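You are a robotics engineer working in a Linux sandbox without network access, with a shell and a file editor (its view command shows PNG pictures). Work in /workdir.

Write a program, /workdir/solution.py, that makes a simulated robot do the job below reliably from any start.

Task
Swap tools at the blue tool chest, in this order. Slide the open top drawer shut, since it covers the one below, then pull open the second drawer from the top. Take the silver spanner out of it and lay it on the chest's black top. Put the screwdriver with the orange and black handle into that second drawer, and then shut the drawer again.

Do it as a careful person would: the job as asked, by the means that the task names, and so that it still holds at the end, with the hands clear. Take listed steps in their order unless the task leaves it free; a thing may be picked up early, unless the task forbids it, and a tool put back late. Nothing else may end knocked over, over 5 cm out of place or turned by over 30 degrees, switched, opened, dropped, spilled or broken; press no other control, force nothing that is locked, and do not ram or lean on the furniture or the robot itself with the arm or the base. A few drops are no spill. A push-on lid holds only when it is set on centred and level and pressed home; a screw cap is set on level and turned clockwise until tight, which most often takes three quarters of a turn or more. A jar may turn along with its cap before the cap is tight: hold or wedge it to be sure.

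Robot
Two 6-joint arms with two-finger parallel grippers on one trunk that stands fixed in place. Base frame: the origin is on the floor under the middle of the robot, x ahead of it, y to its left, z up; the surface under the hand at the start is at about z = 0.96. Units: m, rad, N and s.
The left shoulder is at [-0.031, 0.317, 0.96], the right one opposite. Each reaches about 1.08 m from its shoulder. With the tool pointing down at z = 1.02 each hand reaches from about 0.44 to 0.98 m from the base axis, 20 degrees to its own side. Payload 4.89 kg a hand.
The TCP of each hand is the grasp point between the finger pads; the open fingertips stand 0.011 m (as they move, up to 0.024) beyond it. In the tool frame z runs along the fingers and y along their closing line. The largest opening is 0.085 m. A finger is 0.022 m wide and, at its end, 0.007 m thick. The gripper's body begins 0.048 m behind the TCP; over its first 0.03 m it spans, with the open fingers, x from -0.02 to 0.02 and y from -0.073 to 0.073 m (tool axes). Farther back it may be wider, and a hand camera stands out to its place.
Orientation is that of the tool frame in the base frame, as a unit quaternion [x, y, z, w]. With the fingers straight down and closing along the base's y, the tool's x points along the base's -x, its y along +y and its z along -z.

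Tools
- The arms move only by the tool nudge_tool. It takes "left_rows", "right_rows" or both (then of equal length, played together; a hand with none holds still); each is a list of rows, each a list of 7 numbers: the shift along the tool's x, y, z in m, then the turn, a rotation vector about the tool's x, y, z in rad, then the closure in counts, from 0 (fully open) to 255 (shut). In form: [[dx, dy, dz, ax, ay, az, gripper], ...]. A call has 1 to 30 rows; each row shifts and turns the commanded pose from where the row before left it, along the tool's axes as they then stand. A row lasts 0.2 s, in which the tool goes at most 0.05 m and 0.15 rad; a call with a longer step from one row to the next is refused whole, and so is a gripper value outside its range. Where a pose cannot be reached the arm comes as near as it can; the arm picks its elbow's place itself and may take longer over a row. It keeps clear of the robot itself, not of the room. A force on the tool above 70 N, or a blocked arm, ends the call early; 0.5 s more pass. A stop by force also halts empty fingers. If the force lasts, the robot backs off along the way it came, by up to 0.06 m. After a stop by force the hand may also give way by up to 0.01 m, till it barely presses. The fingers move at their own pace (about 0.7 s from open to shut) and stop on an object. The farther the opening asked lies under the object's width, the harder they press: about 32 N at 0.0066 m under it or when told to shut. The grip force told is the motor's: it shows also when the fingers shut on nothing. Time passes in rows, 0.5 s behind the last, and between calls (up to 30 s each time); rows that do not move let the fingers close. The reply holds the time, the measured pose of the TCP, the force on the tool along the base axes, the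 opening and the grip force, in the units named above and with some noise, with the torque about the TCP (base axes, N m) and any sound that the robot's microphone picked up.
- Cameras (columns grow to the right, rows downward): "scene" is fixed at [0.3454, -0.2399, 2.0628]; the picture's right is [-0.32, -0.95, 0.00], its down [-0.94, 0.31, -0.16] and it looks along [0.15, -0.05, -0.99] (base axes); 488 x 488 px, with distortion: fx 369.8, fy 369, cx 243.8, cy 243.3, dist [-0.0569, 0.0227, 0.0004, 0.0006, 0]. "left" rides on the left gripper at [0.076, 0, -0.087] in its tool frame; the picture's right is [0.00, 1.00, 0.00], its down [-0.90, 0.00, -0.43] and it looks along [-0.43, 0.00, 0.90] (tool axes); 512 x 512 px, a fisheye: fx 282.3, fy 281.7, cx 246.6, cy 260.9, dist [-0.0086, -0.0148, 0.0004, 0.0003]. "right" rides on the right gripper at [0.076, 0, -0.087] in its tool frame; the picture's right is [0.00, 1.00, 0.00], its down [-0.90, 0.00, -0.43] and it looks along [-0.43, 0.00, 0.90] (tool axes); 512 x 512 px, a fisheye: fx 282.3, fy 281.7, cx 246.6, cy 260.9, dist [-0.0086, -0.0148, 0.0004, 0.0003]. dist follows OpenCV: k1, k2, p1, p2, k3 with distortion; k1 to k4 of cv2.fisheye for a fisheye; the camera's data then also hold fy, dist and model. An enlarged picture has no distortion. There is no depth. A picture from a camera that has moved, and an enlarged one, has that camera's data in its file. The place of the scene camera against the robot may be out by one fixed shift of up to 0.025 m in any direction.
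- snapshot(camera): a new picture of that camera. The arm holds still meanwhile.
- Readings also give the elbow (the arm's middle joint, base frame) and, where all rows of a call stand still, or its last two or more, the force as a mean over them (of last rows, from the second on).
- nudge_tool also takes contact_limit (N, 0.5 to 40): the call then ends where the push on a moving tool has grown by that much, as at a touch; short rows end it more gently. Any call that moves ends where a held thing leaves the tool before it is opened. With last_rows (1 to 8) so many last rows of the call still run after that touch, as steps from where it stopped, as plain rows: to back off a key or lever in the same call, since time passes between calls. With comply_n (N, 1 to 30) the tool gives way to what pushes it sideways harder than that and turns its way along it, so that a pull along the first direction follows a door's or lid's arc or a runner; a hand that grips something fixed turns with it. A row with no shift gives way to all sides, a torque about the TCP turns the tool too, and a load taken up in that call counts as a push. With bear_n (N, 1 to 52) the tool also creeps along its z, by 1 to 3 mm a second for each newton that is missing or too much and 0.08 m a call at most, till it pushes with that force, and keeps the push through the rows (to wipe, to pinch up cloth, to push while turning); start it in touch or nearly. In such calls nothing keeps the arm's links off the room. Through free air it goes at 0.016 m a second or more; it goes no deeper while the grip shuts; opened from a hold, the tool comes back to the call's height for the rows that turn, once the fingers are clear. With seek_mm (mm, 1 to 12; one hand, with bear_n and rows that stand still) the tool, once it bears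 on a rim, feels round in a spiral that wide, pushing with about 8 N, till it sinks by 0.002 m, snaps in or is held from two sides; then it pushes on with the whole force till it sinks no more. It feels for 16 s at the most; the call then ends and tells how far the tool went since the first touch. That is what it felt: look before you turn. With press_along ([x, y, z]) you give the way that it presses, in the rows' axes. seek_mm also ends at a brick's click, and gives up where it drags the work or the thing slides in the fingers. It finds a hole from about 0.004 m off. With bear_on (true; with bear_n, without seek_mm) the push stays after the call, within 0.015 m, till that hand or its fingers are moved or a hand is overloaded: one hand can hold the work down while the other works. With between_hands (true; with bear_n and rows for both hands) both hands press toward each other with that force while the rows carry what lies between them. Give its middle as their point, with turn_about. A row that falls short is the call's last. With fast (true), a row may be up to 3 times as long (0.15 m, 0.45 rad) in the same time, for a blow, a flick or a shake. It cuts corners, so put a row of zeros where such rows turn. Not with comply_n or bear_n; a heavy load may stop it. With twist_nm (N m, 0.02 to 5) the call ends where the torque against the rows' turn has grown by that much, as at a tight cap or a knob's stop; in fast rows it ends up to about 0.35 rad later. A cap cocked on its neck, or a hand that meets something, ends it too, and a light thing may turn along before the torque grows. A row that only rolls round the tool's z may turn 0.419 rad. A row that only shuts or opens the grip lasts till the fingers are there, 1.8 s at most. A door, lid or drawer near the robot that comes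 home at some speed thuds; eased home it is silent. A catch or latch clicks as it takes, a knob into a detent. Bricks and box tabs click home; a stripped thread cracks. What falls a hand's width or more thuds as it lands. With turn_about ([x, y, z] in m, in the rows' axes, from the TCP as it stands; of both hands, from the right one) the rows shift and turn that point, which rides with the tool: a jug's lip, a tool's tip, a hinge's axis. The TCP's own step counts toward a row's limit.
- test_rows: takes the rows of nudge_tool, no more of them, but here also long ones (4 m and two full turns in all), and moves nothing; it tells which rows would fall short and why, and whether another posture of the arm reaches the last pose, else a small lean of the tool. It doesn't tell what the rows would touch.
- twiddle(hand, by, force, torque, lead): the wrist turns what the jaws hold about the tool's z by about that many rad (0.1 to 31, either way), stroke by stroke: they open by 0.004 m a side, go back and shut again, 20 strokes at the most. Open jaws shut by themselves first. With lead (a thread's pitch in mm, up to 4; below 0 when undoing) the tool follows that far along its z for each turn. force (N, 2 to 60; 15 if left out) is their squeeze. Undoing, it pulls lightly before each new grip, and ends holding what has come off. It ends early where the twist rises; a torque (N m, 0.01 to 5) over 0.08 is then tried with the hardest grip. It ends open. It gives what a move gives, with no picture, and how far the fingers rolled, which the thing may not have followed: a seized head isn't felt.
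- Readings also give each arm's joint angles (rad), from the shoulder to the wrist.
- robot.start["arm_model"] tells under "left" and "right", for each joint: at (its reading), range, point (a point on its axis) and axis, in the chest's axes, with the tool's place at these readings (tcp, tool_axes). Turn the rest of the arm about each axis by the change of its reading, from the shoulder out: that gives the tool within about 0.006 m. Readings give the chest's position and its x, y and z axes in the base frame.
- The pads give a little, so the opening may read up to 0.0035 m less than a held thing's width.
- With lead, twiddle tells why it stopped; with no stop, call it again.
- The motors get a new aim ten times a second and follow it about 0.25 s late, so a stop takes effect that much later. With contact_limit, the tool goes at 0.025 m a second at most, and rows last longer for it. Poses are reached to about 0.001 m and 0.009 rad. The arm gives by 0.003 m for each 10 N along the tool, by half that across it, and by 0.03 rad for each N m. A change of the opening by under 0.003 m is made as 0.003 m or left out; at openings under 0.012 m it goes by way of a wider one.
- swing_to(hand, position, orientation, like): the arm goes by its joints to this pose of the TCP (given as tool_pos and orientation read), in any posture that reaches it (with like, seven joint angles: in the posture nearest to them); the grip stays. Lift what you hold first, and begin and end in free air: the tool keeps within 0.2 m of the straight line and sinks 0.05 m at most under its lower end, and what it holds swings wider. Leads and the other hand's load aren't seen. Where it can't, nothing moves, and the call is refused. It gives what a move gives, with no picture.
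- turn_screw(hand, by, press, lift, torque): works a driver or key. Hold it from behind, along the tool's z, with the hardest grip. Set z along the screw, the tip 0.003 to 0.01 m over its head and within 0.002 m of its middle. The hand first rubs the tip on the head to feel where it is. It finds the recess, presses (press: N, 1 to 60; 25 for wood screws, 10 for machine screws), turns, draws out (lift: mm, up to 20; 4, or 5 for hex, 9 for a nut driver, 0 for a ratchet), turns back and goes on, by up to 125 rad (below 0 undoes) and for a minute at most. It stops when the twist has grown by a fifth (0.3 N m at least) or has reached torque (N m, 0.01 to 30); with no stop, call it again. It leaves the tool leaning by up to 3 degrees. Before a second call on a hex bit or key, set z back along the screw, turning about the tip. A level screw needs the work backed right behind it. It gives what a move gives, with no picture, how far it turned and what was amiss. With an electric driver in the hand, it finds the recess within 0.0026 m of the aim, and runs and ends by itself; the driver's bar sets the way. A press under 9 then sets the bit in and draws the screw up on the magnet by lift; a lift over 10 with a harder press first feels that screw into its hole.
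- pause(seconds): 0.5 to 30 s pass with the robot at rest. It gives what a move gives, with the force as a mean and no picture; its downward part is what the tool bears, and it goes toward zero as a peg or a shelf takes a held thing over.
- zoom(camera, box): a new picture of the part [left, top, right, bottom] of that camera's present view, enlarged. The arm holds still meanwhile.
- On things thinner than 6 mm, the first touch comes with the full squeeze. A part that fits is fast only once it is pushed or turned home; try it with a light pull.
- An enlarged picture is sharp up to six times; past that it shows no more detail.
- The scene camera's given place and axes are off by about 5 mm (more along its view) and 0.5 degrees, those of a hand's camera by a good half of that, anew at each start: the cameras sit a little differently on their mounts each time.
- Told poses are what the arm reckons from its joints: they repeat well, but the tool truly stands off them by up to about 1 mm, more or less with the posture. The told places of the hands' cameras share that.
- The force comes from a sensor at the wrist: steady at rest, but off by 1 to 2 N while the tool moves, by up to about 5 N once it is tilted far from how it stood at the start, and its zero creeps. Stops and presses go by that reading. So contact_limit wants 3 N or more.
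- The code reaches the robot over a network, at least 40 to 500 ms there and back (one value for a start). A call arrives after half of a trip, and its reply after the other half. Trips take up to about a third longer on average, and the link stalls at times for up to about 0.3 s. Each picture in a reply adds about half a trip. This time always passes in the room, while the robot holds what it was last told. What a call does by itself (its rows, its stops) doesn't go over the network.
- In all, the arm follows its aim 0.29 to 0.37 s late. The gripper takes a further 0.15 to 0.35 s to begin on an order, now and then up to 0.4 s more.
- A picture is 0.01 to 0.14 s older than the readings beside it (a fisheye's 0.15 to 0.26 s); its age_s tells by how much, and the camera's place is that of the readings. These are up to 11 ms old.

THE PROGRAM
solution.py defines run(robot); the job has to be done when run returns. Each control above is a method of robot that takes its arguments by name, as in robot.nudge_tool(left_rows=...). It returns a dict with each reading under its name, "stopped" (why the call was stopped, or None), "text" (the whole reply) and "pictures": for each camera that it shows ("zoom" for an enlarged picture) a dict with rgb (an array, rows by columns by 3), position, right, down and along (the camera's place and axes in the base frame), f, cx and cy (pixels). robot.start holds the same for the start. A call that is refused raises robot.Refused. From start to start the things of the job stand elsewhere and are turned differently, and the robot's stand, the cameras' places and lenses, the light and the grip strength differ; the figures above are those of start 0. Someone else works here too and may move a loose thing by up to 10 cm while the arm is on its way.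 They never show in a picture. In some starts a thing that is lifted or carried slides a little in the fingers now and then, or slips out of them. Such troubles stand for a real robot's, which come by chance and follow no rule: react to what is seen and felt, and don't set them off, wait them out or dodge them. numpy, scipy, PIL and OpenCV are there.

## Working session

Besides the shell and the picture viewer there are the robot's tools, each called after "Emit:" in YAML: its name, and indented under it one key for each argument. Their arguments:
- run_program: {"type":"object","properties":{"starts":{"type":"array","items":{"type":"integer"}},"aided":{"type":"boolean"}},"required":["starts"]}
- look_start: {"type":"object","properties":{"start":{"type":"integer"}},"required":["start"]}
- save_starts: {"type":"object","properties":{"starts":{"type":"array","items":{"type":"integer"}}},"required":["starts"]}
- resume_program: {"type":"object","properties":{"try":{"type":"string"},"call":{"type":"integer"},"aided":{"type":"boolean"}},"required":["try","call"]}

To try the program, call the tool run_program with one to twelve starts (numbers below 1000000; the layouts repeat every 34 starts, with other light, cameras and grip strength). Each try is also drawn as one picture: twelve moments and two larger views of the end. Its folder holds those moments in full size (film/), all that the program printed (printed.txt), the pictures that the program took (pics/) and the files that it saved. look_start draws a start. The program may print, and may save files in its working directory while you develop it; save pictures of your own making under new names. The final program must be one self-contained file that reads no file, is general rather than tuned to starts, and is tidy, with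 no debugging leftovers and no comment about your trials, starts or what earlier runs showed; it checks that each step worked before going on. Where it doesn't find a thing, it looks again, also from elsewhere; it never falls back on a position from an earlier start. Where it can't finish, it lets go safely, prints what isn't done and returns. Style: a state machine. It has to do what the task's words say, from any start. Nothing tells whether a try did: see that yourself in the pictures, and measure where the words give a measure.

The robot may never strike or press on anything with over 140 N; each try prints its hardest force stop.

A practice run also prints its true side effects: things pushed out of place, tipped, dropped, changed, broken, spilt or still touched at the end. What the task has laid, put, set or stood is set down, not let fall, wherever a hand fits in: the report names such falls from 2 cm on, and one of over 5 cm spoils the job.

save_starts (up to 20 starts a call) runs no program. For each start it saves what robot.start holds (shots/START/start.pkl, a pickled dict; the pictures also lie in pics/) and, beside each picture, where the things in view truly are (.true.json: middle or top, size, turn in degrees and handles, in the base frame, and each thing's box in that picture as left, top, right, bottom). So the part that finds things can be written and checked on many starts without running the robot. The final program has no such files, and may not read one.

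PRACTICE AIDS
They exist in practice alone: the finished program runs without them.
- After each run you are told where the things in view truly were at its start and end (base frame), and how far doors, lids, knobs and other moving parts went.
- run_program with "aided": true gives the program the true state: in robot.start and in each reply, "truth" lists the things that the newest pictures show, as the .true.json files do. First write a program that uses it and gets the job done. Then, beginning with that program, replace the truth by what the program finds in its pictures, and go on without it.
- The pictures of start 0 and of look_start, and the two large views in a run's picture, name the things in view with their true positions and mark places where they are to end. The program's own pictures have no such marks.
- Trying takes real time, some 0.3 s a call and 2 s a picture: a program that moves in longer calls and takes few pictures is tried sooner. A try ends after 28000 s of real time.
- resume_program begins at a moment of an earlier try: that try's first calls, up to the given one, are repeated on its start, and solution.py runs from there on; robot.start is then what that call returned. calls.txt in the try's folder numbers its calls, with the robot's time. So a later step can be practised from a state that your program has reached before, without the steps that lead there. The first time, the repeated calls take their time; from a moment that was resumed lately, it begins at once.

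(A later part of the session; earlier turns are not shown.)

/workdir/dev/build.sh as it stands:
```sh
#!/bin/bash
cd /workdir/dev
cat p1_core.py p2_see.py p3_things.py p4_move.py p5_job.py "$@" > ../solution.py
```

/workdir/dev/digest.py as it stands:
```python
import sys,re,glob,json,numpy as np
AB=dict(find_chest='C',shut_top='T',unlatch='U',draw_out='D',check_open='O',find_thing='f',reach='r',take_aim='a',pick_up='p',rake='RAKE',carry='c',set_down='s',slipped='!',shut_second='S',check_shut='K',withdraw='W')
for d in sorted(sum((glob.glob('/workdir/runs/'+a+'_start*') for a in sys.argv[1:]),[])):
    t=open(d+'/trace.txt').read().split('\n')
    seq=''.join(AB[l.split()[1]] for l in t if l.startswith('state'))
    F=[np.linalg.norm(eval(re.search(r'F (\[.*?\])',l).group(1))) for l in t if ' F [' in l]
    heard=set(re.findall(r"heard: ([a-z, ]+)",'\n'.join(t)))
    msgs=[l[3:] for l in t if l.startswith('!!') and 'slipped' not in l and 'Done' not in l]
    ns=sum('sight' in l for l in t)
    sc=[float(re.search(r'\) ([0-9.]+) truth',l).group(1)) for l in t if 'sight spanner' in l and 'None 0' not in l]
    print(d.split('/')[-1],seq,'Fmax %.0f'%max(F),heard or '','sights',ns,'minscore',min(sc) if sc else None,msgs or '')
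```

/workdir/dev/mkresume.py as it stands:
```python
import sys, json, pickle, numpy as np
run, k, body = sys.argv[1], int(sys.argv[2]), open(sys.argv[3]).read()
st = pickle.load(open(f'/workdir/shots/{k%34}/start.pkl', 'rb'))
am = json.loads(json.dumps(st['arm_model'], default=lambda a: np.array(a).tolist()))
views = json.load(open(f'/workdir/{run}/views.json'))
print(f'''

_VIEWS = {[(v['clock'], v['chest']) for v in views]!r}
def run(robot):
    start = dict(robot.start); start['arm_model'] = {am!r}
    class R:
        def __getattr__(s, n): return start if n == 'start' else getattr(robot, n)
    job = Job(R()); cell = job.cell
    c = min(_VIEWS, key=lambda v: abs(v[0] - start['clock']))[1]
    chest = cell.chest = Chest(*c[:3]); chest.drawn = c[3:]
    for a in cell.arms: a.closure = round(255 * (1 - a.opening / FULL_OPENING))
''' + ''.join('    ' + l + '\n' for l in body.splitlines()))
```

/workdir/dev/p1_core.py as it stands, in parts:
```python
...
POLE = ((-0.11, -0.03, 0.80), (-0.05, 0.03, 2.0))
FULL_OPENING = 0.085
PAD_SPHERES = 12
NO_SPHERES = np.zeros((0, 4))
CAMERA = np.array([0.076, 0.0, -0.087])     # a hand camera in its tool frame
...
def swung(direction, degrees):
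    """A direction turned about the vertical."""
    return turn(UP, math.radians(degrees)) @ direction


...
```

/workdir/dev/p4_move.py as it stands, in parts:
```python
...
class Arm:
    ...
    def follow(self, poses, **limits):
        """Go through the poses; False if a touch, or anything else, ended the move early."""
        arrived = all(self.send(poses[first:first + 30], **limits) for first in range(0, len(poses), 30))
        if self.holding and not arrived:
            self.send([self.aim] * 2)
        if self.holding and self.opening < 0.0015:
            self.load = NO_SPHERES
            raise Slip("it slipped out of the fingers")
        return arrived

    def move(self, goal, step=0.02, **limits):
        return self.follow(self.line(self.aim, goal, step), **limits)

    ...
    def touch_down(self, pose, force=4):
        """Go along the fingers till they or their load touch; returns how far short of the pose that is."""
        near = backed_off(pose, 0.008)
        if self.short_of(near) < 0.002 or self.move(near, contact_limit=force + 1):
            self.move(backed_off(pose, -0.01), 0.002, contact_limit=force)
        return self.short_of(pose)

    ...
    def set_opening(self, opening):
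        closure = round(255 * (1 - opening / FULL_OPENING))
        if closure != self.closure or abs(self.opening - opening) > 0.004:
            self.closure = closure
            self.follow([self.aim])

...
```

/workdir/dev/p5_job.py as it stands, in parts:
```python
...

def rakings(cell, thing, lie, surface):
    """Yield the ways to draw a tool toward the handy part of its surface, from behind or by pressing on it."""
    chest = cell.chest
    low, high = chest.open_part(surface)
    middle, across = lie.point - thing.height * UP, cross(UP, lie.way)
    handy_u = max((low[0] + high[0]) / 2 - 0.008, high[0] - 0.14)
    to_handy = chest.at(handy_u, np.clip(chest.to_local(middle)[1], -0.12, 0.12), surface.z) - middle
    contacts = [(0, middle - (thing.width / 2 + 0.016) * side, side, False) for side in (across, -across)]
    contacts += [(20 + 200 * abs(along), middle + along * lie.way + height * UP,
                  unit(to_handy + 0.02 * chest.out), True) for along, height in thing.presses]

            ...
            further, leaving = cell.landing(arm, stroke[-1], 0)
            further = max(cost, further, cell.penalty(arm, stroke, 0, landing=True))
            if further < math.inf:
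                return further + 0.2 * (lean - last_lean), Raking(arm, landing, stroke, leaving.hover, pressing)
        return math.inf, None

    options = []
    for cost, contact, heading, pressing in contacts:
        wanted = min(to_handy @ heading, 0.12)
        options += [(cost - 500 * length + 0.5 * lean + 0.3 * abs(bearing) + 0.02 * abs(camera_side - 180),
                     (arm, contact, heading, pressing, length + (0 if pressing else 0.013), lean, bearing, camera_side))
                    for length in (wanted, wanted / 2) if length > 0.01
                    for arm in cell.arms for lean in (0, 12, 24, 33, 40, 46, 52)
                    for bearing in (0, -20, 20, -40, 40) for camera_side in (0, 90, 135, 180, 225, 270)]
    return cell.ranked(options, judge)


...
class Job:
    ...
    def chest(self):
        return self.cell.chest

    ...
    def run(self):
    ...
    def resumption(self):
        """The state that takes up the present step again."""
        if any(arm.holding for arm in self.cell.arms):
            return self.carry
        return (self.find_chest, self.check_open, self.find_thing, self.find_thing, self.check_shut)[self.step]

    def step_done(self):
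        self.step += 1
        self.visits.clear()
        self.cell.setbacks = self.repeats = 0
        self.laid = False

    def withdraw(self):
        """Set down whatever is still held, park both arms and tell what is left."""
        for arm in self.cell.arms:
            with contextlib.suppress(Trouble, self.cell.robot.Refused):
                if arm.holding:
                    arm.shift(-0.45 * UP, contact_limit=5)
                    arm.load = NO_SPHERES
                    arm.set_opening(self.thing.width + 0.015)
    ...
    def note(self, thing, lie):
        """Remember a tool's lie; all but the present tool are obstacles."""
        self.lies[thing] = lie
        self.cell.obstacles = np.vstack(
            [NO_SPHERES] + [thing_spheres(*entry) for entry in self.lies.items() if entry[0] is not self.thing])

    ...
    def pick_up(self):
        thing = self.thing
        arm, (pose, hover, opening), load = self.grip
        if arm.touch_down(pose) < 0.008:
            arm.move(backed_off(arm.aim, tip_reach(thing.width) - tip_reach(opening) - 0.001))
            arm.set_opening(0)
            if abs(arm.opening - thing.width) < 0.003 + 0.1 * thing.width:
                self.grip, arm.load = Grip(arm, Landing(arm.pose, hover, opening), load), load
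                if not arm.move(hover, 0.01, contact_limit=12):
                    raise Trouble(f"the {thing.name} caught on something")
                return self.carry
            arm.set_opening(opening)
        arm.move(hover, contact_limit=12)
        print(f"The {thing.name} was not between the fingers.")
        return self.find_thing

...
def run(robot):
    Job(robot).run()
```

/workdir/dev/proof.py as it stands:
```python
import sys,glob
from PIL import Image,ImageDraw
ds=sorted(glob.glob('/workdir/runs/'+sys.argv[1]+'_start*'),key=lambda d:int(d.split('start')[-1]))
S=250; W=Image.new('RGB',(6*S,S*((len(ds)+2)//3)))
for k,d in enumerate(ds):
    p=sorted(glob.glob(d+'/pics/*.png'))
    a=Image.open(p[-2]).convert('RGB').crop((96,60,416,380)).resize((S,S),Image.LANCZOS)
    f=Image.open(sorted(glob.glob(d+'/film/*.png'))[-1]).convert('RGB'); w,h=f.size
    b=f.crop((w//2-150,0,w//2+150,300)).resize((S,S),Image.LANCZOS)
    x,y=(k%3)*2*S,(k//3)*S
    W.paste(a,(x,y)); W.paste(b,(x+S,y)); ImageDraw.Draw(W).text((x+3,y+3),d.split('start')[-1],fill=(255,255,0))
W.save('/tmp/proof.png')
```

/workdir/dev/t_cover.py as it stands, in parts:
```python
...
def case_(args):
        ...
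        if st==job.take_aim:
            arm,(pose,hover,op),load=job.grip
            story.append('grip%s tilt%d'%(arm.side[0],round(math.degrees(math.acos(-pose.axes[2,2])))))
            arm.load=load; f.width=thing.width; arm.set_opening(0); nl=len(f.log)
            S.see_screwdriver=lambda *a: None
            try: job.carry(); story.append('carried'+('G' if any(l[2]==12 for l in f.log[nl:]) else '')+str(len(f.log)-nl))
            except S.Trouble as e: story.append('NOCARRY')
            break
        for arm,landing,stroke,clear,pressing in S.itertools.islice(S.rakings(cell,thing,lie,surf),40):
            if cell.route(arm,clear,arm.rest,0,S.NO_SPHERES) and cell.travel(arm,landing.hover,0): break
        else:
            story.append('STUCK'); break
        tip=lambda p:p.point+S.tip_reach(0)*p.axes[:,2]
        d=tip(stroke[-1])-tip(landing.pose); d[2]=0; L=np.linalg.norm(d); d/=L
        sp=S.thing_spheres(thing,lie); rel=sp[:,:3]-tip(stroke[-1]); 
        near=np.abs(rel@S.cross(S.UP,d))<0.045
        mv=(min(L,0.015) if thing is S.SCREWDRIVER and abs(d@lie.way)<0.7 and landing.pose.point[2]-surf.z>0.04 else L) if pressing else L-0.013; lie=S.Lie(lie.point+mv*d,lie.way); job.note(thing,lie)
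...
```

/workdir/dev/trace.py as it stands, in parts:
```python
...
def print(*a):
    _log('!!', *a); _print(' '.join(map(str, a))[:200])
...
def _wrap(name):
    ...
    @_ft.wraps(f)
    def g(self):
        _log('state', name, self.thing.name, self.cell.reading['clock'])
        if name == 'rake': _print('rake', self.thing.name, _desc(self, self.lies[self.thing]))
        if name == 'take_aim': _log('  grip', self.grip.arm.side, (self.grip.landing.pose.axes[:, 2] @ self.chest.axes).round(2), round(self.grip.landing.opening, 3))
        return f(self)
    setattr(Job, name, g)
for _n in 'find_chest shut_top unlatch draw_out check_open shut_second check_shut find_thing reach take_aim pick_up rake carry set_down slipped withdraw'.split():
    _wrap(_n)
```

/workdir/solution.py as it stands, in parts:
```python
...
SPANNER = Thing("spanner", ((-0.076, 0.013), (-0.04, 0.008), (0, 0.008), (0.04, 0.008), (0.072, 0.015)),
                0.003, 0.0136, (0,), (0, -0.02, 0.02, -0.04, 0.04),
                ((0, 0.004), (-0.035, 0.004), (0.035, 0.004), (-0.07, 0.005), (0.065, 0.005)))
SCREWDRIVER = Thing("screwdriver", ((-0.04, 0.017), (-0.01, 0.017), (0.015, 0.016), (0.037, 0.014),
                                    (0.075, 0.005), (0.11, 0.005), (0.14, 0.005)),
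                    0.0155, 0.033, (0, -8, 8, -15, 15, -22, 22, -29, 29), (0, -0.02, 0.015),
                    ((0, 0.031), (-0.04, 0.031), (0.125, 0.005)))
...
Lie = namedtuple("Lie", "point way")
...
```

View /tmp/a.png

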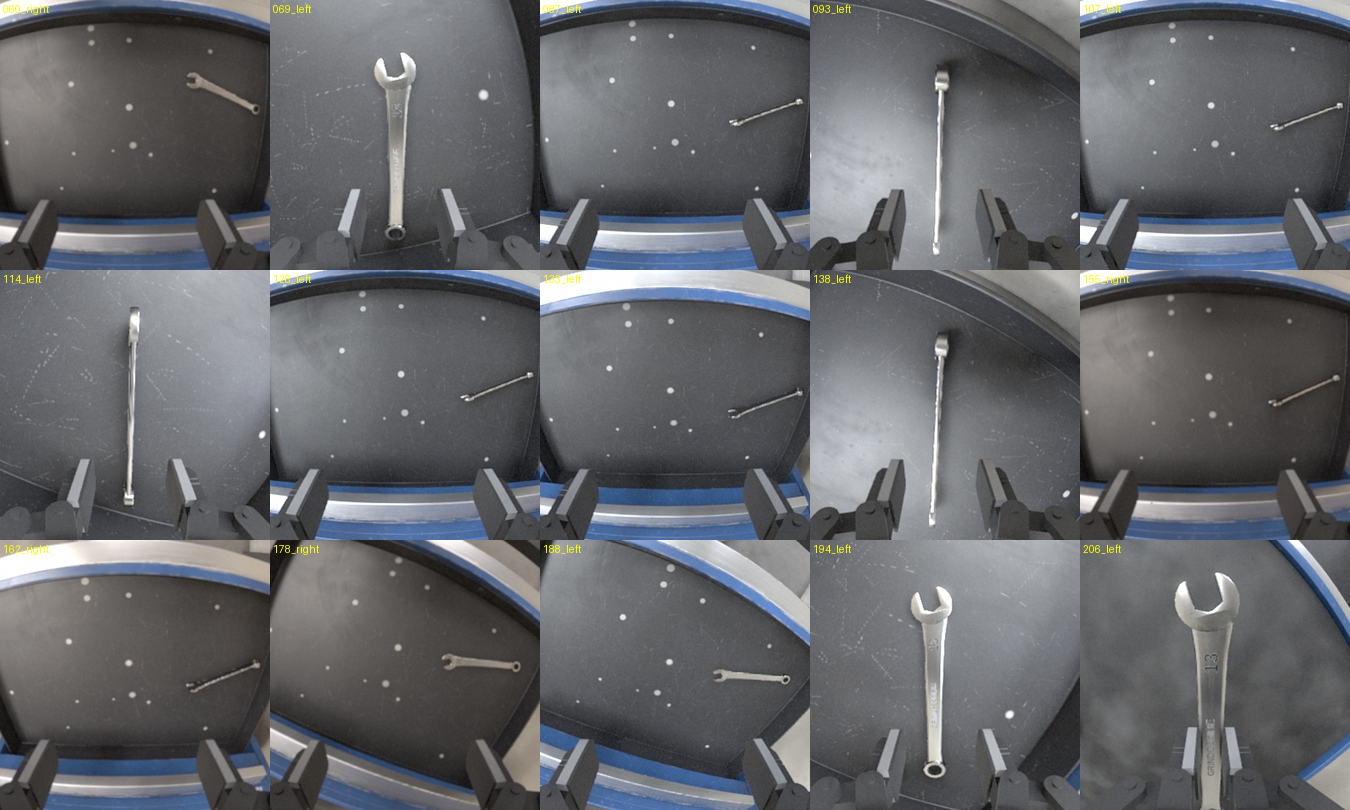

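```bash
cd /workdir/dev; cp ../solution.py /workdir/dev/solution_v1_23of23.py; python3 - <<'E'
def rep(f,old,new):
    s=open(f).read(); assert s.count(old)==1,(f,old); open(f,'w').write(s.replace(old,new))
rep('p5_job.py','''        arm, (pose, hover, opening), load = self.grip
        if arm.touch_down(pose) < 0.008:
''','''        arm, (pose, hover, opening), load = self.grip
        on_edge = False
        if arm.touch_down(pose) < 0.008:
''')
rep('p5_job.py','''                return self.carry
            arm.set_opening(opening)
        arm.move(hover, contact_limit=12)
        print(f"The {thing.name} was not between the fingers.")
        return self.find_thing

    def rake(self):
        """Rake a tool that cannot be gripped toward a handier place, with the shut fingertips."""
        cell, thing = self.cell, self.thing
        ways = rakings(cell, thing, self.lies[thing], self.surface)
''','''                return self.carry
            on_edge = thing is SPANNER and EMPTY < arm.opening < 0.6 * thing.width
            arm.set_opening(opening)
        arm.move(hover, contact_limit=12)
        print(f"The {thing.name} " + ("stands on its edge." if on_edge else "was not between the fingers."))
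        return self.tip_over if on_edge else self.find_thing

    def tip_over(self):
        """Push a tool that stands on its edge from the side, so that it lies flat again."""
        return self.rake(least=0.03)

    def rake(self, least=0.0):
        """Rake a tool that cannot be gripped toward a handier place, with the shut fingertips."""
        cell, thing = self.cell, self.thing
        ways = rakings(cell, thing, self.lies[thing], self.surface, least)
''')
rep('p5_job.py','''def rakings(cell, thing, lie, surface):
    """Yield the ways to draw a tool toward the handy part of its surface, from behind or by pressing on it."""
''','''def rakings(cell, thing, lie, surface, least):
    """Yield the ways to draw a tool toward the handy part of its surface, from behind or by pressing on it.

    Strokes from behind are at least `least` long, even where they bring it no nearer.
    """
''')
rep('p5_job.py','''        wanted = min(to_handy @ heading, 0.12)
        options += [(cost - 500 * length + 0.5 * lean + 0.3 * abs(bearing) + 0.02 * abs(camera_side - 180),
''','''        gain = min(to_handy @ heading, 0.12)
        wanted = gain if pressing else max(gain, least)
        cost += 3000 * least if pressing else 500 * (wanted - gain)
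        options += [(cost - 500 * length + 0.5 * lean + 0.3 * abs(bearing) + 0.02 * abs(camera_side - 180),
''')
rep('p4_move.py',"self.opening < 0.0015:","self.opening < EMPTY:")
rep('p1_core.py',"FULL_OPENING = 0.085\n","FULL_OPENING = 0.085\nEMPTY = 0.0015                  # fingers that read less have nothing between them\n")
E
sed -i 's/S.rakings(cell,thing,lie,surf)/S.rakings(cell,thing,lie,surf,0)/' t_cover.py
sed -i "s/pick_up rake carry/pick_up tip_over carry/" trace.py
python3 - <<'E'
s=open('/workdir/dev/trace.py').read()
s=s.replace("pick_up tip_over carry","pick_up tip_over rake carry").replace("def g(self):","def g(self, **k):").replace("return f(self)\n","return f(self, **k)\n")
open('/workdir/dev/trace.py','w').write(s)
s=open('/workdir/dev/digest.py').read().replace("rake='RAKE'","rake='RAKE',tip_over='TIP'"); open('/workdir/dev/digest.py','w').write(s)
E
echo '[{"clock":0,"chest":[0.916,0.099,3.1416,0.0,0.375]}]' > ../runs/022_start217/views.json
cat > /tmp/body.py <<'E'
job.step = 2; job.surface = chest.liner
job.note(SCREWDRIVER, Lie(np.array([0.915, 0.15, 0.975]), swung(np.array([1.0, 0, 0]), -115)))
job.find_chest = job.find_thing
job.run()
E
./build.sh trace.py; python3 mkresume.py runs/022_start217 217 /tmp/body.py >> ../solution.py; sed -n 84,88p ../runs/022_start217/calls.txt
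```

```text
84 175.3 s nudge_tool
85 175.6 s snapshot
86 178.0 s test_rows
87 180.3 s nudge_tool
88 184.6 s nudge_tool
```

Emit:
resume_program:
  try: "022_start217"
  call: 86
  aided: true

```text
start 217: the program ran to its end; ended at 379 s after 102 calls; force stops 0; side effects: none; picture: runs/023_start217/film.png
truly, at the start (base frame, m): top tool chest drawer middle [0.699, 0.1, 0.872], slid to 0.12 (shut 0.0, open 0.375); tool chest top top [0.918, 0.1, 0.96], turned -90.0 degrees; cross screwdriver middle [0.899, 0.113, 0.975], turned -115.0 degrees
truly, at the end (base frame, m): top tool chest drawer middle [0.819, 0.1, 0.872], slid to -0.0 (shut 0.0, open 0.375); second tool chest drawer middle [0.819, 0.1, 0.779], slid to -0.0 (shut 0.0, open 0.375); spanner middle [0.862, 0.342, 0.964], turned 0.0 degrees; tool chest top top [0.918, 0.1, 0.96], turned -90.0 degrees; vice screw bar middle [0.458, -0.53, 0.926], turned to -0.0 degrees (shut 0.0, open 200.0); vice jaw middle [0.532, -0.53, 0.95], slid to -0.0 (shut 0.0, open 0.08)
truly, parts that move: top tool chest drawer slides from 0 (shut) to 375 (open) mm: 120 at the start, -0 to 120 on the way, -0 at the end; vice screw bar turns from 0 (shut) to 200 (open) degrees: -0 at the start, -0 to -0 on the way, -0 at the end; vice jaw slides from 0 (shut) to 80 (open) mm: -0 at the start, -0 to -0 on the way, -0 at the end; fifth tool chest drawer slides from 0 (shut) to 375 (open) mm: 0 at the start, 0 to 0 on the way, 0 at the end; second tool chest drawer slides from 0 (shut) to 375 (open) mm: 374.1 at the start, -0 to 374.1 on the way, -0 at the end; third tool chest drawer slides from 0 (shut) to 375 (open) mm: 0 at the start, 0 to 0 on the way, 0 at the end
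The spanner stands on its edge.
rake spanner ([0.406, -0.205, 0.762], 113)
Done.
```

```bash
cd /workdir/dev; awk '/state pick_up/{f=1} /state carry/{exit} f' ../runs/023_start217/trace.txt | cut -c1-150 | head -28; ./build.sh; awk 'length>120' ../solution.py | wc -l; (time python3 t_cover.py 16 "[0,14,6]" "[('spanner','liner')]") 2>&1 | tail -12 | cut -c1-200
```

```text
state pick_up spanner 192.4
    195.4 l 3 5 [0.4052, -0.2055, 0.7891] F [-0.3, -0.4, 0.2] w 0.0432  
    197.6 l 10 4 [0.4049, -0.2055, 0.7808] F [-0.3, -0.2, 0.9] w 0.0432 STOP 7 (left hand): touch by as much 
    198.7 l 1  [0.4048, -0.2057, 0.7819] F [-0.4, 0.0, 0.7] w 0.0432  
    200.4 l 1  [0.405, -0.2056, 0.783] F [-1.2, 0.0, 4.3] w 0.004  
    202.1 l 1  [0.4048, -0.2058, 0.7821] F [-0.2, 0.2, 0.0] w 0.0428  
    205.4 l 3 12 [0.4063, -0.2056, 0.8416] F [0.0, -0.3, -0.7] w 0.0428  
!! The spanner stands on its edge.
state tip_over spanner 205.4
state rake spanner 205.4
    207.7 l 1  [0.4063, -0.2056, 0.8415] F [-0.5, -0.2, -0.5] w 0.0  
    211.4 l 14  [0.3769, -0.2171, 0.843] F [-0.2, 0.1, 0.3] w 0.0  
    214.4 l 3 5 [0.377, -0.2172, 0.7911] F [-0.7, 0.3, 0.4] w 0.0  
    216.6 l 10 4 [0.3772, -0.2172, 0.7827] F [-0.5, -0.5, 0.7] w 0.0 STOP 7 (left hand): touch by as much 
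    221.1 l 17 15 [0.4558, -0.1847, 0.7839] F [-0.2, -0.2, 0.3] w 0.0  
    224.3 l 3 12 [0.4559, -0.1844, 0.8429] F [-0.4, 0.4, 0.2] w 0.0  
state find_thing spanner 224.3
    227.2 l 8  [0.3833, -0.0005, 1.066] F [0.0, 0.4, 0.3] w 0.0  
    229.1 l 1  [0.3834, -0.0005, 1.0661] F [0.1, 0.2, 0.4] w 0.0853  
    230.3 l 1  [0.3834, -0.0005, 1.0661] F [0.0, -0.1, 0.6] w 0.0853  
  sight spanner 0.759 ([0.471, -0.168, 0.762], 129) 0.75 truth (([0.464, -0.163, 0.762], 129), 1)
state reach spanner 230.3
    234.4 l 1  [0.3834, -0.0005, 1.0661] F [-0.2, 0.5, 0.3] w 0.0425  
    237.3 l 9  [0.4716, -0.168, 0.8412] F [-0.4, 0.3, -0.1] w 0.0425  
state take_aim spanner 237.3
  grip left [ 0.  0. -1.] 0.043
    238.4 l 1  [0.4715, -0.1678, 0.8412] F [-0.3, 0.5, 0.6] w 0.0425  
  sight spanner 0.759 ([0.463, -0.164, 0.762], 129) 0.7 truth (([0.464, -0.163, 0.762], 129), 1)
0
('spanner', 'liner') 16 ok 16 direct 13 guarded 7 time [2.  5.7 7.7]

real	0m25.104s
user	0m45.378s
sys	0m0.180s
```

```bash
cd /workdir/dev; python3 - <<'E'
def rep(f,old,new):
    s=open(f).read(); assert s.count(old)==1,(f,old); open(f,'w').write(s.replace(old,new))
rep('p5_job.py','''    Strokes from behind are at least `least` long, even where they bring it no nearer.
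''','''    With `least`, strokes from behind come first and are at least that long, even where they bring it no nearer.
''')
E
./build.sh; awk 'length>120' ../solution.py | wc -l; grep -c "_log\|truth\|_VIEWS" ../solution.py; md5sum ../solution.py
```

```text
0
0
cdbb39cf334a3934f2f19083db655f19  ../solution.py
```

Emit:
run_program:
  starts: [223,224,225,226,227,228,229,230,231,232,233,238]

```text
start 223: the program ran to its end; ended at 274 s after 119 calls; force stops 0; side effects: none; picture: runs/024_start223/film.png
truly, at the start (base frame, m): top tool chest drawer middle [0.699, 0.05, 0.872], slid to 0.12 (shut 0.0, open 0.375); tool chest top top [0.918, 0.05, 0.96], turned -90.0 degrees; cross screwdriver middle [0.786, 0.079, 0.975], turned 108.0 degrees; flat screwdriver middle [0.712, -0.085, 0.867], turned -90.0 degrees
truly, at the end (base frame, m): top tool chest drawer middle [0.819, 0.05, 0.872], slid to -0.0 (shut 0.0, open 0.375); second tool chest drawer middle [0.819, 0.05, 0.779], slid to -0.0 (shut 0.0, open 0.375); spanner middle [0.857, -0.194, 0.964], turned 1.0 degrees; tool chest top top [0.918, 0.05, 0.96], turned -90.0 degrees; vice screw bar middle [0.458, -0.58, 0.926], turned to -0.0 degrees (shut 0.0, open 200.0); vice jaw middle [0.532, -0.58, 0.95], slid to -0.0 (shut 0.0, open 0.08)
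truly, parts that move: top tool chest drawer slides from 0 (shut) to 375 (open) mm: 120 at the start, -0 to 120 on the way, -0 at the end; vice screw bar turns from 0 (shut) to 200 (open) degrees: -0 at the start, -0 to -0 on the way, -0 at the end; vice jaw slides from 0 (shut) to 80 (open) mm: -0 at the start, -0 to -0 on the way, -0 at the end; fifth tool chest drawer slides from 0 (shut) to 375 (open) mm: 0 at the start, 0 to 0 on the way, 0 at the end; second tool chest drawer slides from 0 (shut) to 375 (open) mm: 375 at the start, -0 to 375 on the way, -0 at the end; third tool chest drawer slides from 0 (shut) to 375 (open) mm: 0 at the start, 0 to 0 on the way, 0 at the end
Done.

start 224: the program ran to its end; ended at 232 s after 121 calls; force stops 0; side effects: none; picture: runs/024_start224/film.png
truly, at the start (base frame, m): top tool chest drawer middle [0.699, -0.05, 0.872], slid to 0.12 (shut 0.0, open 0.375); tool chest top top [0.918, -0.05, 0.96], turned -90.0 degrees; cross screwdriver middle [0.855, -0.107, 0.975], turned 4.0 degrees; vice jaw middle [0.532, -0.68, 0.95], slid to -0.0 (shut 0.0, open 0.08)
truly, at the end (base frame, m): top tool chest drawer middle [0.819, -0.05, 0.872], slid to -0.0 (shut 0.0, open 0.375); second tool chest drawer middle [0.819, -0.05, 0.779], slid to -0.0 (shut 0.0, open 0.375); spanner middle [0.852, 0.19, 0.964], turned -179.0 degrees; tool chest top top [0.918, -0.05, 0.96], turned -90.0 degrees; cross screwdriver middle [0.919, -0.056, 0.774], turned 75.0 degrees
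truly, parts that move: top tool chest drawer slides from 0 (shut) to 375 (open) mm: 120 at the start, -0 to 120 on the way, -0 at the end; vice jaw slides from 0 (shut) to 80 (open) mm: -0 at the start, -0 to -0 on the way, -0 at the end; second tool chest drawer slides from 0 (shut) to 375 (open) mm: 375 at the start, -0 to 375 on the way, -0 at the end; third tool chest drawer slides from 0 (shut) to 375 (open) mm: 0 at the start, 0 to 0 on the way, 0 at the end
Done.

start 225: the program ran to its end; ended at 235 s after 123 calls; force stops 0; side effects: none; picture: runs/024_start225/film.png
truly, at the start (base frame, m): top tool chest drawer middle [0.699, 0.1, 0.872], slid to 0.12 (shut 0.0, open 0.375); tool chest top top [0.918, 0.1, 0.96], turned -90.0 degrees; cross screwdriver middle [0.946, 0.172, 0.975], turned 35.0 degrees
truly, at the end (base frame, m): top tool chest drawer middle [0.819, 0.1, 0.872], slid to -0.0 (shut 0.0, open 0.375); second tool chest drawer middle [0.819, 0.1, 0.779], slid to -0.0 (shut 0.0, open 0.375); spanner middle [0.824, -0.096, 0.964], turned 45.0 degrees; tool chest top top [0.918, 0.1, 0.96], turned -90.0 degrees; vice screw bar middle [0.458, -0.53, 0.926], turned to -0.0 degrees (shut 0.0, open 200.0); vice jaw middle [0.532, -0.53, 0.95], slid to -0.0 (shut 0.0, open 0.08)
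truly, parts that move: top tool chest drawer slides from 0 (shut) to 375 (open) mm: 120 at the start, 0 to 120 on the way, -0 at the end; vice screw bar turns from 0 (shut) to 200 (open) degrees: -0 at the start, -0 to -0 on the way, -0 at the end; vice jaw slides from 0 (shut) to 80 (open) mm: -0 at the start, -0 to -0 on the way, -0 at the end; fourth tool chest drawer slides from 0 (shut) to 375 (open) mm: 0 at the start, 0 to 0 on the way, 0 at the end; fifth tool chest drawer slides from 0 (shut) to 375 (open) mm: 0 at the start, 0 to 0 on the way, 0 at the end; second tool chest drawer slides from 0 (shut) to 375 (open) mm: 375 at the start, -0 to 375 on the way, -0 at the end; third tool chest drawer slides from 0 (shut) to 375 (open) mm: 0 at the start, 0 to 0 on the way, 0 at the end
Done.

start 226: the program ran to its end; ended at 265 s after 122 calls; force stops 0; side effects: none; picture: runs/024_start226/film.png
truly, at the start (base frame, m): top tool chest drawer middle [0.699, 0.1, 0.872], slid to 0.12 (shut 0.0, open 0.375); tool chest top top [0.918, 0.1, 0.96], turned -90.0 degrees; cross screwdriver middle [0.837, 0.103, 0.975], turned -164.0 degrees
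truly, at the end (base frame, m): top tool chest drawer middle [0.819, 0.1, 0.872], slid to -0.0 (shut 0.0, open 0.375); second tool chest drawer middle [0.819, 0.1, 0.779], slid to -0.0 (shut 0.0, open 0.375); spanner middle [0.857, 0.346, 0.964], turned 1.0 degrees; tool chest top top [0.918, 0.1, 0.96], turned -90.0 degrees; vice screw bar middle [0.458, -0.53, 0.926], turned to -0.0 degrees (shut 0.0, open 200.0); vice jaw middle [0.532, -0.53, 0.95], slid to -0.0 (shut 0.0, open 0.08)
truly, parts that move: top tool chest drawer slides from 0 (shut) to 375 (open) mm: 120 at the start, -0 to 120 on the way, -0 at the end; vice screw bar turns from 0 (shut) to 200 (open) degrees: -0 at the start, -0 to -0 on the way, -0 at the end; vice jaw slides from 0 (shut) to 80 (open) mm: -0 at the start, -0 to -0 on the way, -0 at the end; fourth tool chest drawer slides from 0 (shut) to 375 (open) mm: 0 at the start, 0 to 0 on the way, 0 at the end; fifth tool chest drawer slides from 0 (shut) to 375 (open) mm: 0 at the start, 0 to 0 on the way, 0 at the end; second tool chest drawer slides from 0 (shut) to 375 (open) mm: 375 at the start, -0 to 375 on the way, -0 at the end; third tool chest drawer slides from 0 (shut) to 375 (open) mm: 0 at the start, 0 to 0 on the way, 0 at the end
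Done.

start 227: the program ran to its end; ended at 260 s after 137 calls; force stops 0; side effects: none; picture: runs/024_start227/film.png
truly, at the start (base frame, m): top tool chest drawer middle [0.699, 0.05, 0.872], slid to 0.12 (shut 0.0, open 0.375); tool chest top top [0.918, 0.05, 0.96], turned -90.0 degrees; cross screwdriver middle [0.832, -0.179, 0.975], turned 89.0 degrees; vice jaw middle [0.532, -0.58, 0.95], slid to -0.0 (shut 0.0, open 0.08)
truly, at the end (base frame, m): top tool chest drawer middle [0.819, 0.05, 0.872], slid to -0.0 (shut 0.0, open 0.375); second tool chest drawer middle [0.819, 0.05, 0.779], slid to -0.0 (shut 0.0, open 0.375); spanner middle [0.764, 0.045, 0.964], turned -89.0 degrees; tool chest top top [0.918, 0.05, 0.96], turned -90.0 degrees; cross screwdriver middle [0.931, 0.013, 0.774], turned 112.0 degrees; vice screw bar middle [0.458, -0.58, 0.926], turned to -0.0 degrees (shut 0.0, open 200.0); vice jaw middle [0.532, -0.58, 0.95], slid to -0.0 (shut 0.0, open 0.08)
truly, parts that move: top tool chest drawer slides from 0 (shut) to 375 (open) mm: 120 at the start, -0 to 120 on the way, -0 at the end; vice jaw slides from 0 (shut) to 80 (open) mm: -0 at the start, -0 to -0 on the way, -0 at the end; vice screw bar turns from 0 (shut) to 200 (open) degrees: -0 at the start, -0 to -0 on the way, -0 at the end; fifth tool chest drawer slides from 0 (shut) to 375 (open) mm: 0 at the start, 0 to 0 on the way, 0 at the end; second tool chest drawer slides from 0 (shut) to 375 (open) mm: 375 at the start, -0 to 375 on the way, -0 at the end; third tool chest drawer slides from 0 (shut) to 375 (open) mm: 0 at the start, 0 to 0 on the way, 0 at the end
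The screwdriver: it slipped out of the fingers.
Done.

start 228: the program ran to its end; ended at 269 s after 126 calls; force stops 0; side effects: none; picture: runs/024_start228/film.png
truly, at the start (base frame, m): top tool chest drawer middle [0.749, 0.05, 0.872], slid to 0.12 (shut 0.0, open 0.375); tool chest top top [0.968, 0.05, 0.96], turned -90.0 degrees; cross screwdriver middle [0.803, -0.05, 0.975], turned -99.0 degrees
truly, at the end (base frame, m): top tool chest drawer middle [0.869, 0.05, 0.872], slid to -0.0 (shut 0.0, open 0.375); second tool chest drawer middle [0.869, 0.05, 0.779], slid to -0.0 (shut 0.0, open 0.375); spanner middle [0.995, -0.147, 0.964], turned 45.0 degrees; tool chest top top [0.968, 0.05, 0.96], turned -90.0 degrees
truly, parts that move: top tool chest drawer slides from 0 (shut) to 375 (open) mm: 120 at the start, -0 to 120 on the way, -0 at the end; fourth tool chest drawer slides from 0 (shut) to 375 (open) mm: 0 at the start, 0 to 0 on the way, 0 at the end; fifth tool chest drawer slides from 0 (shut) to 375 (open) mm: 0 at the start, 0 to 0 on the way, 0 at the end; second tool chest drawer slides from 0 (shut) to 375 (open) mm: 375 at the start, -0 to 375 on the way, -0 at the end; third tool chest drawer slides from 0 (shut) to 375 (open) mm: 0 at the start, 0 to 0 on the way, 0 at the end
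Done.

start 229: the program ran to its end; ended at 219 s after 120 calls; force stops 0; side effects: none; picture: runs/024_start229/film.png
truly, at the start (base frame, m): top tool chest drawer middle [0.749, 0.05, 0.872], slid to 0.12 (shut 0.0, open 0.375); second tool chest drawer middle [0.869, 0.05, 0.779], slid to 0.0 (shut 0.0, open 0.375); tool chest top top [0.968, 0.05, 0.96], turned -90.0 degrees; cross screwdriver middle [0.874, 0.075, 0.975], turned -20.0 degrees
truly, at the end (base frame, m): top tool chest drawer middle [0.869, 0.05, 0.872], slid to -0.0 (shut 0.0, open 0.375); second tool chest drawer middle [0.869, 0.05, 0.779], slid to -0.0 (shut 0.0, open 0.375); spanner middle [0.843, -0.142, 0.964], turned -59.0 degrees; tool chest top top [0.968, 0.05, 0.96], turned -90.0 degrees
truly, parts that move: top tool chest drawer slides from 0 (shut) to 375 (open) mm: 120 at the start, -0 to 120 on the way, -0 at the end; second tool chest drawer slides from 0 (shut) to 375 (open) mm: 0 at the start, 0 to 375 on the way, -0 at the end; fourth tool chest drawer slides from 0 (shut) to 375 (open) mm: 0 at the start, 0 to 0 on the way, 0 at the end; fifth tool chest drawer slides from 0 (shut) to 375 (open) mm: 0 at the start, 0 to 0 on the way, 0 at the end; third tool chest drawer slides from 0 (shut) to 375 (open) mm: 0 at the start, 0 to 0 on the way, 0 at the end
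Done.

start 230: the program ran to its end; ended at 234 s after 122 calls; force stops 0; side effects: none; picture: runs/024_start230/film.png
truly, at the start (base frame, m): top tool chest drawer middle [0.699, 0.05, 0.872], slid to 0.12 (shut 0.0, open 0.375); tool chest top top [0.918, 0.05, 0.96], turned -90.0 degrees; cross screwdriver middle [0.87, 0.063, 0.975], turned 21.0 degrees
truly, at the end (base frame, m): top tool chest drawer middle [0.819, 0.05, 0.872], slid to -0.0 (shut 0.0, open 0.375); second tool chest drawer middle [0.819, 0.05, 0.779], slid to -0.0 (shut 0.0, open 0.375); spanner middle [0.861, -0.202, 0.964], turned 1.0 degrees; tool chest top top [0.918, 0.05, 0.96], turned -90.0 degrees; vice screw bar middle [0.458, -0.58, 0.926], turned to -0.0 degrees (shut 0.0, open 200.0); vice jaw middle [0.532, -0.58, 0.95], slid to -0.0 (shut 0.0, open 0.08)
truly, parts that move: top tool chest drawer slides from 0 (shut) to 375 (open) mm: 120 at the start, 0 to 120 on the way, -0 at the end; vice screw bar turns from 0 (shut) to 200 (open) degrees: -0 at the start, -0 to -0 on the way, -0 at the end; vice jaw slides from 0 (shut) to 80 (open) mm: -0 at the start, -0 to -0 on the way, -0 at the end; second tool chest drawer slides from 0 (shut) to 375 (open) mm: 375 at the start, -0 to 375 on the way, -0 at the end; third tool chest drawer slides from 0 (shut) to 375 (open) mm: 0 at the start, 0 to 0 on the way, 0 at the end
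Done.

start 231: the program ran to its end; ended at 219 s after 119 calls; force stops 0; side effects: none; picture: runs/024_start231/film.png
truly, at the start (base frame, m): top tool chest drawer middle [0.699, 0.05, 0.872], slid to 0.12 (shut 0.0, open 0.375); tool chest top top [0.918, 0.05, 0.96], turned -90.0 degrees; cross screwdriver middle [0.904, 0.085, 0.975], turned 116.0 degrees
truly, at the end (base frame, m): top tool chest drawer middle [0.819, 0.05, 0.872], slid to 0.0 (shut 0.0, open 0.375); second tool chest drawer middle [0.819, 0.05, 0.779], slid to -0.0 (shut 0.0, open 0.375); spanner middle [0.794, -0.051, 0.964], turned -74.0 degrees; tool chest top top [0.918, 0.05, 0.96], turned -90.0 degrees; vice screw bar middle [0.458, -0.58, 0.926], turned to -0.0 degrees (shut 0.0, open 200.0); vice jaw middle [0.532, -0.58, 0.95], slid to -0.0 (shut 0.0, open 0.08)
truly, parts that move: top tool chest drawer slides from 0 (shut) to 375 (open) mm: 120 at the start, -0 to 120 on the way, 0 at the end; vice screw bar turns from 0 (shut) to 200 (open) degrees: -0 at the start, -0 to -0 on the way, -0 at the end; vice jaw slides from 0 (shut) to 80 (open) mm: -0 at the start, -0 to -0 on the way, -0 at the end; fifth tool chest drawer slides from 0 (shut) to 375 (open) mm: 0 at the start, 0 to 0 on the way, 0 at the end; second tool chest drawer slides from 0 (shut) to 375 (open) mm: 375 at the start, -0 to 375 on the way, -0 at the end; third tool chest drawer slides from 0 (shut) to 375 (open) mm: 0 at the start, 0 to 0 on the way, 0 at the end
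Done.

start 232: the program ran to its end; ended at 297 s after 139 calls; force stops 0; side effects: none; picture: runs/024_start232/film.png
truly, at the start (base frame, m): top tool chest drawer middle [0.699, 0.05, 0.872], slid to 0.12 (shut 0.0, open 0.375); tool chest top top [0.918, 0.05, 0.96], turned -90.0 degrees; cross screwdriver middle [0.816, 0.078, 0.975], turned -165.0 degrees
truly, at the end (base frame, m): top tool chest drawer middle [0.819, 0.05, 0.872], slid to -0.0 (shut 0.0, open 0.375); second tool chest drawer middle [0.819, 0.05, 0.779], slid to -0.0 (shut 0.0, open 0.375); spanner middle [0.854, -0.194, 0.964], turned 179.0 degrees; tool chest top top [0.918, 0.05, 0.96], turned -90.0 degrees; vice screw bar middle [0.458, -0.58, 0.926], turned to -0.0 degrees (shut 0.0, open 200.0); vice jaw middle [0.532, -0.58, 0.95], slid to -0.0 (shut 0.0, open 0.08)
truly, parts that move: top tool chest drawer slides from 0 (shut) to 375 (open) mm: 120 at the start, -0 to 120 on the way, -0 at the end; vice screw bar turns from 0 (shut) to 200 (open) degrees: -0 at the start, -0 to -0 on the way, -0 at the end; vice jaw slides from 0 (shut) to 80 (open) mm: -0 at the start, -0 to -0 on the way, -0 at the end; fifth tool chest drawer slides from 0 (shut) to 375 (open) mm: 0 at the start, 0 to 0 on the way, 0 at the end; second tool chest drawer slides from 0 (shut) to 375 (open) mm: 375 at the start, -0 to 375 on the way, -0 at the end; third tool chest drawer slides from 0 (shut) to 375 (open) mm: 0 at the start, 0 to 0 on the way, 0 at the end
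The spanner: it slipped out of the fingers.
Done.

start 233: the program ran to its end; ended at 230 s after 118 calls; force stops 0; side effects: none; picture: runs/024_start233/film.png
truly, at the start (base frame, m): top tool chest drawer middle [0.699, 0.0, 0.872], slid to 0.12 (shut 0.0, open 0.375); tool chest top top [0.918, 0.0, 0.96], turned -90.0 degrees; cross screwdriver middle [0.989, -0.05, 0.975], turned -6.0 degrees
truly, at the end (base frame, m): top tool chest drawer middle [0.819, 0.0, 0.872], slid to -0.0 (shut 0.0, open 0.375); second tool chest drawer middle [0.819, 0.0, 0.779], slid to -0.0 (shut 0.0, open 0.375); spanner middle [0.851, -0.194, 0.964], turned 151.0 degrees; tool chest top top [0.918, 0.0, 0.96], turned -90.0 degrees; cross screwdriver middle [0.912, -0.08, 0.774], turned -76.0 degrees
truly, parts that move: top tool chest drawer slides from 0 (shut) to 375 (open) mm: 120 at the start, 0 to 120 on the way, -0 at the end; fourth tool chest drawer slides from 0 (shut) to 375 (open) mm: 0 at the start, 0 to 0 on the way, 0 at the end; fifth tool chest drawer slides from 0 (shut) to 375 (open) mm: 0 at the start, 0 to 0 on the way, 0 at the end; second tool chest drawer slides from 0 (shut) to 375 (open) mm: 374.8 at the start, -0 to 374.8 on the way, -0 at the end; third tool chest drawer slides from 0 (shut) to 375 (open) mm: 0 at the start, 0 to 0 on the way, 0 at the end
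Done.

start 238: the program ran to its end; ended at 270 s after 141 calls; force stops 0; side effects: none; picture: runs/024_start238/film.png
truly, at the start (base frame, m): top tool chest drawer middle [0.53, -0.459, 0.872], slid to 0.12 (shut 0.0, open 0.375); tool chest top top [0.684, -0.614, 0.96], turned -135.0 degrees; cross screwdriver middle [0.66, -0.687, 0.975], turned 139.0 degrees
truly, at the end (base frame, m): top tool chest drawer middle [0.615, -0.544, 0.872], slid to -0.0 (shut 0.0, open 0.375); second tool chest drawer middle [0.615, -0.544, 0.779], slid to -0.0 (shut 0.0, open 0.375); spanner middle [0.72, -0.448, 0.964], turned -165.0 degrees; tool chest top top [0.684, -0.614, 0.96], turned -135.0 degrees; cross screwdriver middle [0.546, -0.55, 0.774], turned -132.0 degrees
truly, parts that move: top tool chest drawer slides from 0 (shut) to 375 (open) mm: 120 at the start, -0 to 120 on the way, -0 at the end; third tool chest drawer slides from 0 (shut) to 375 (open) mm: 0 at the start, 0 to 0 on the way, 0 at the end; fourth tool chest drawer slides from 0 (shut) to 375 (open) mm: 0 at the start, 0 to 0 on the way, 0 at the end; fifth tool chest drawer slides from 0 (shut) to 375 (open) mm: 0 at the start, 0 to 0 on the way, 0 at the end; second tool chest drawer slides from 0 (shut) to 375 (open) mm: 195.6 at the start, -0 to 195.6 on the way, -0 at the end
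Done.
```

```bash
cd /workdir/dev; python3 proof.py 022; cp /tmp/proof.png /tmp/p22.png; python3 proof.py 024; python3 - <<'E'
from PIL import Image
a,b=Image.open('/tmp/p22.png'),Image.open('/tmp/proof.png')
W=Image.new('RGB',(1500,2000)); W.paste(a,(0,0)); W.paste(b,(0,1000)); W.resize((1125,1500),Image.LANCZOS).save('/tmp/both.png')
E
md5sum ../solution.py ../runs/024_start238/solution.py; cd ../runs; for r in 021 022 024; do echo $r slips $(cat ${r}_start*/printed.txt | grep -c slipped) in $(grep -l slipped ${r}_start*/printed.txt | wc -l) tries, misses $(cat ${r}_start*/printed.txt | grep -c "not between"); done
```

```text
cdbb39cf334a3934f2f19083db655f19  ../solution.py
cdbb39cf334a3934f2f19083db655f19  ../runs/024_start238/solution.py
021 slips 8 in 6 tries, misses 1
022 slips 5 in 3 tries, misses 3
024 slips 2 in 2 tries, misses 0
```

View /tmp/both.png

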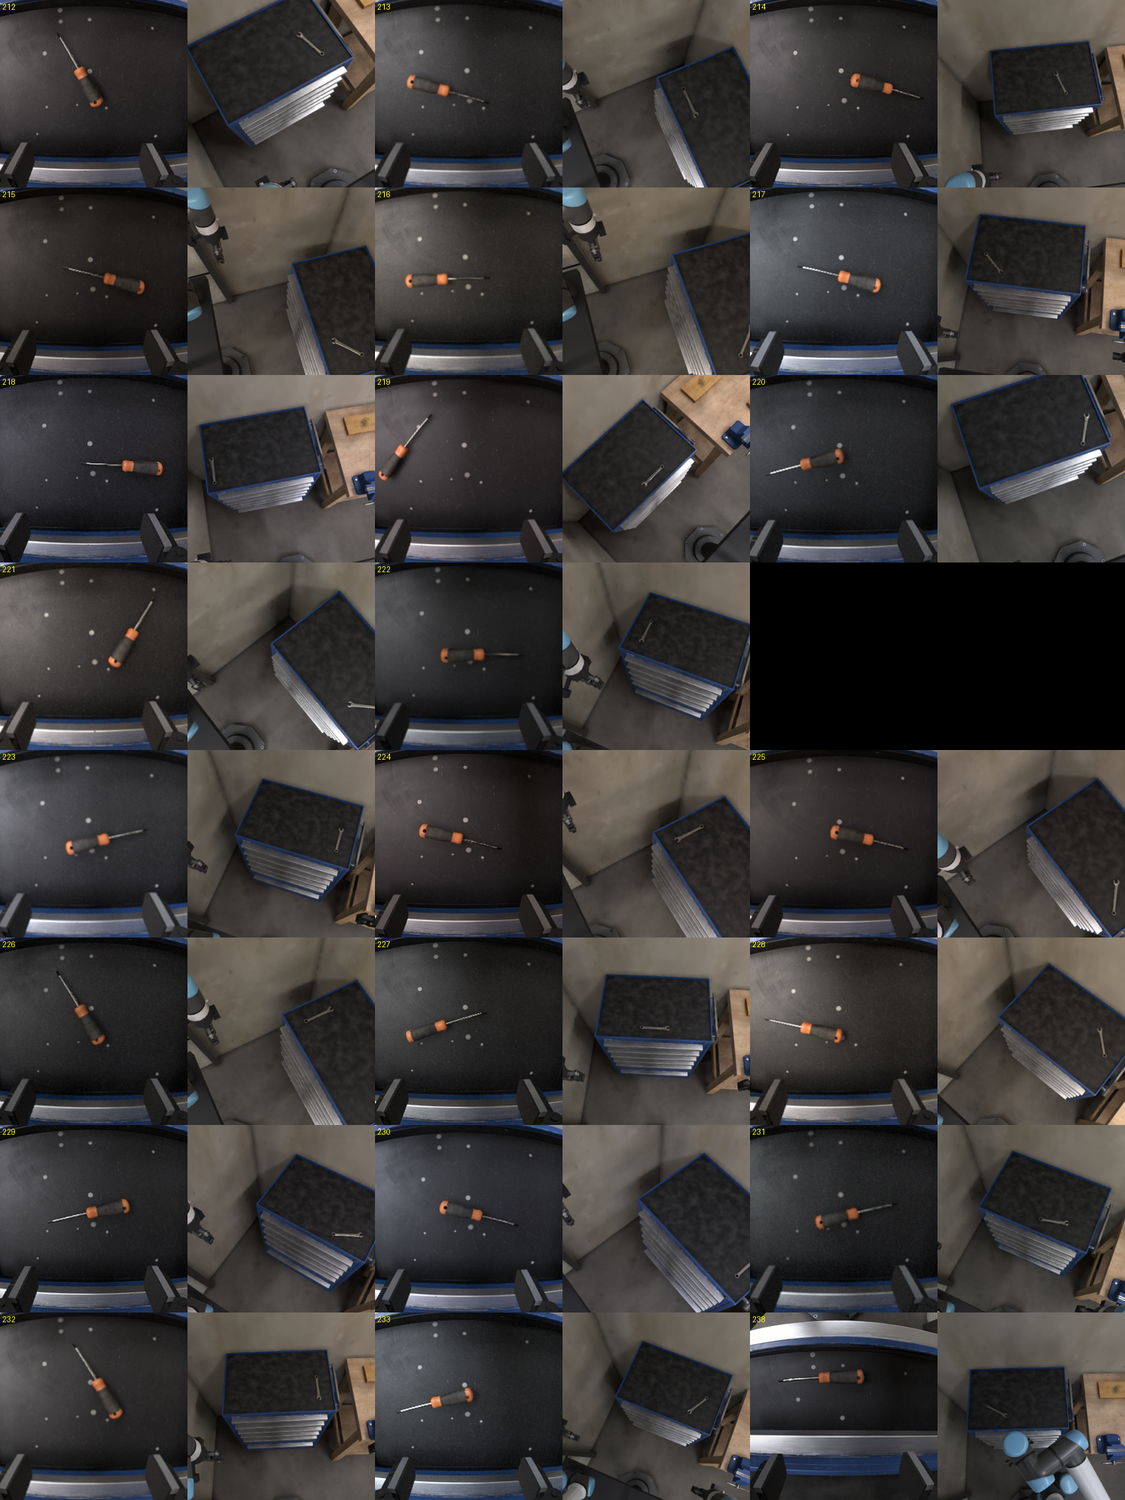

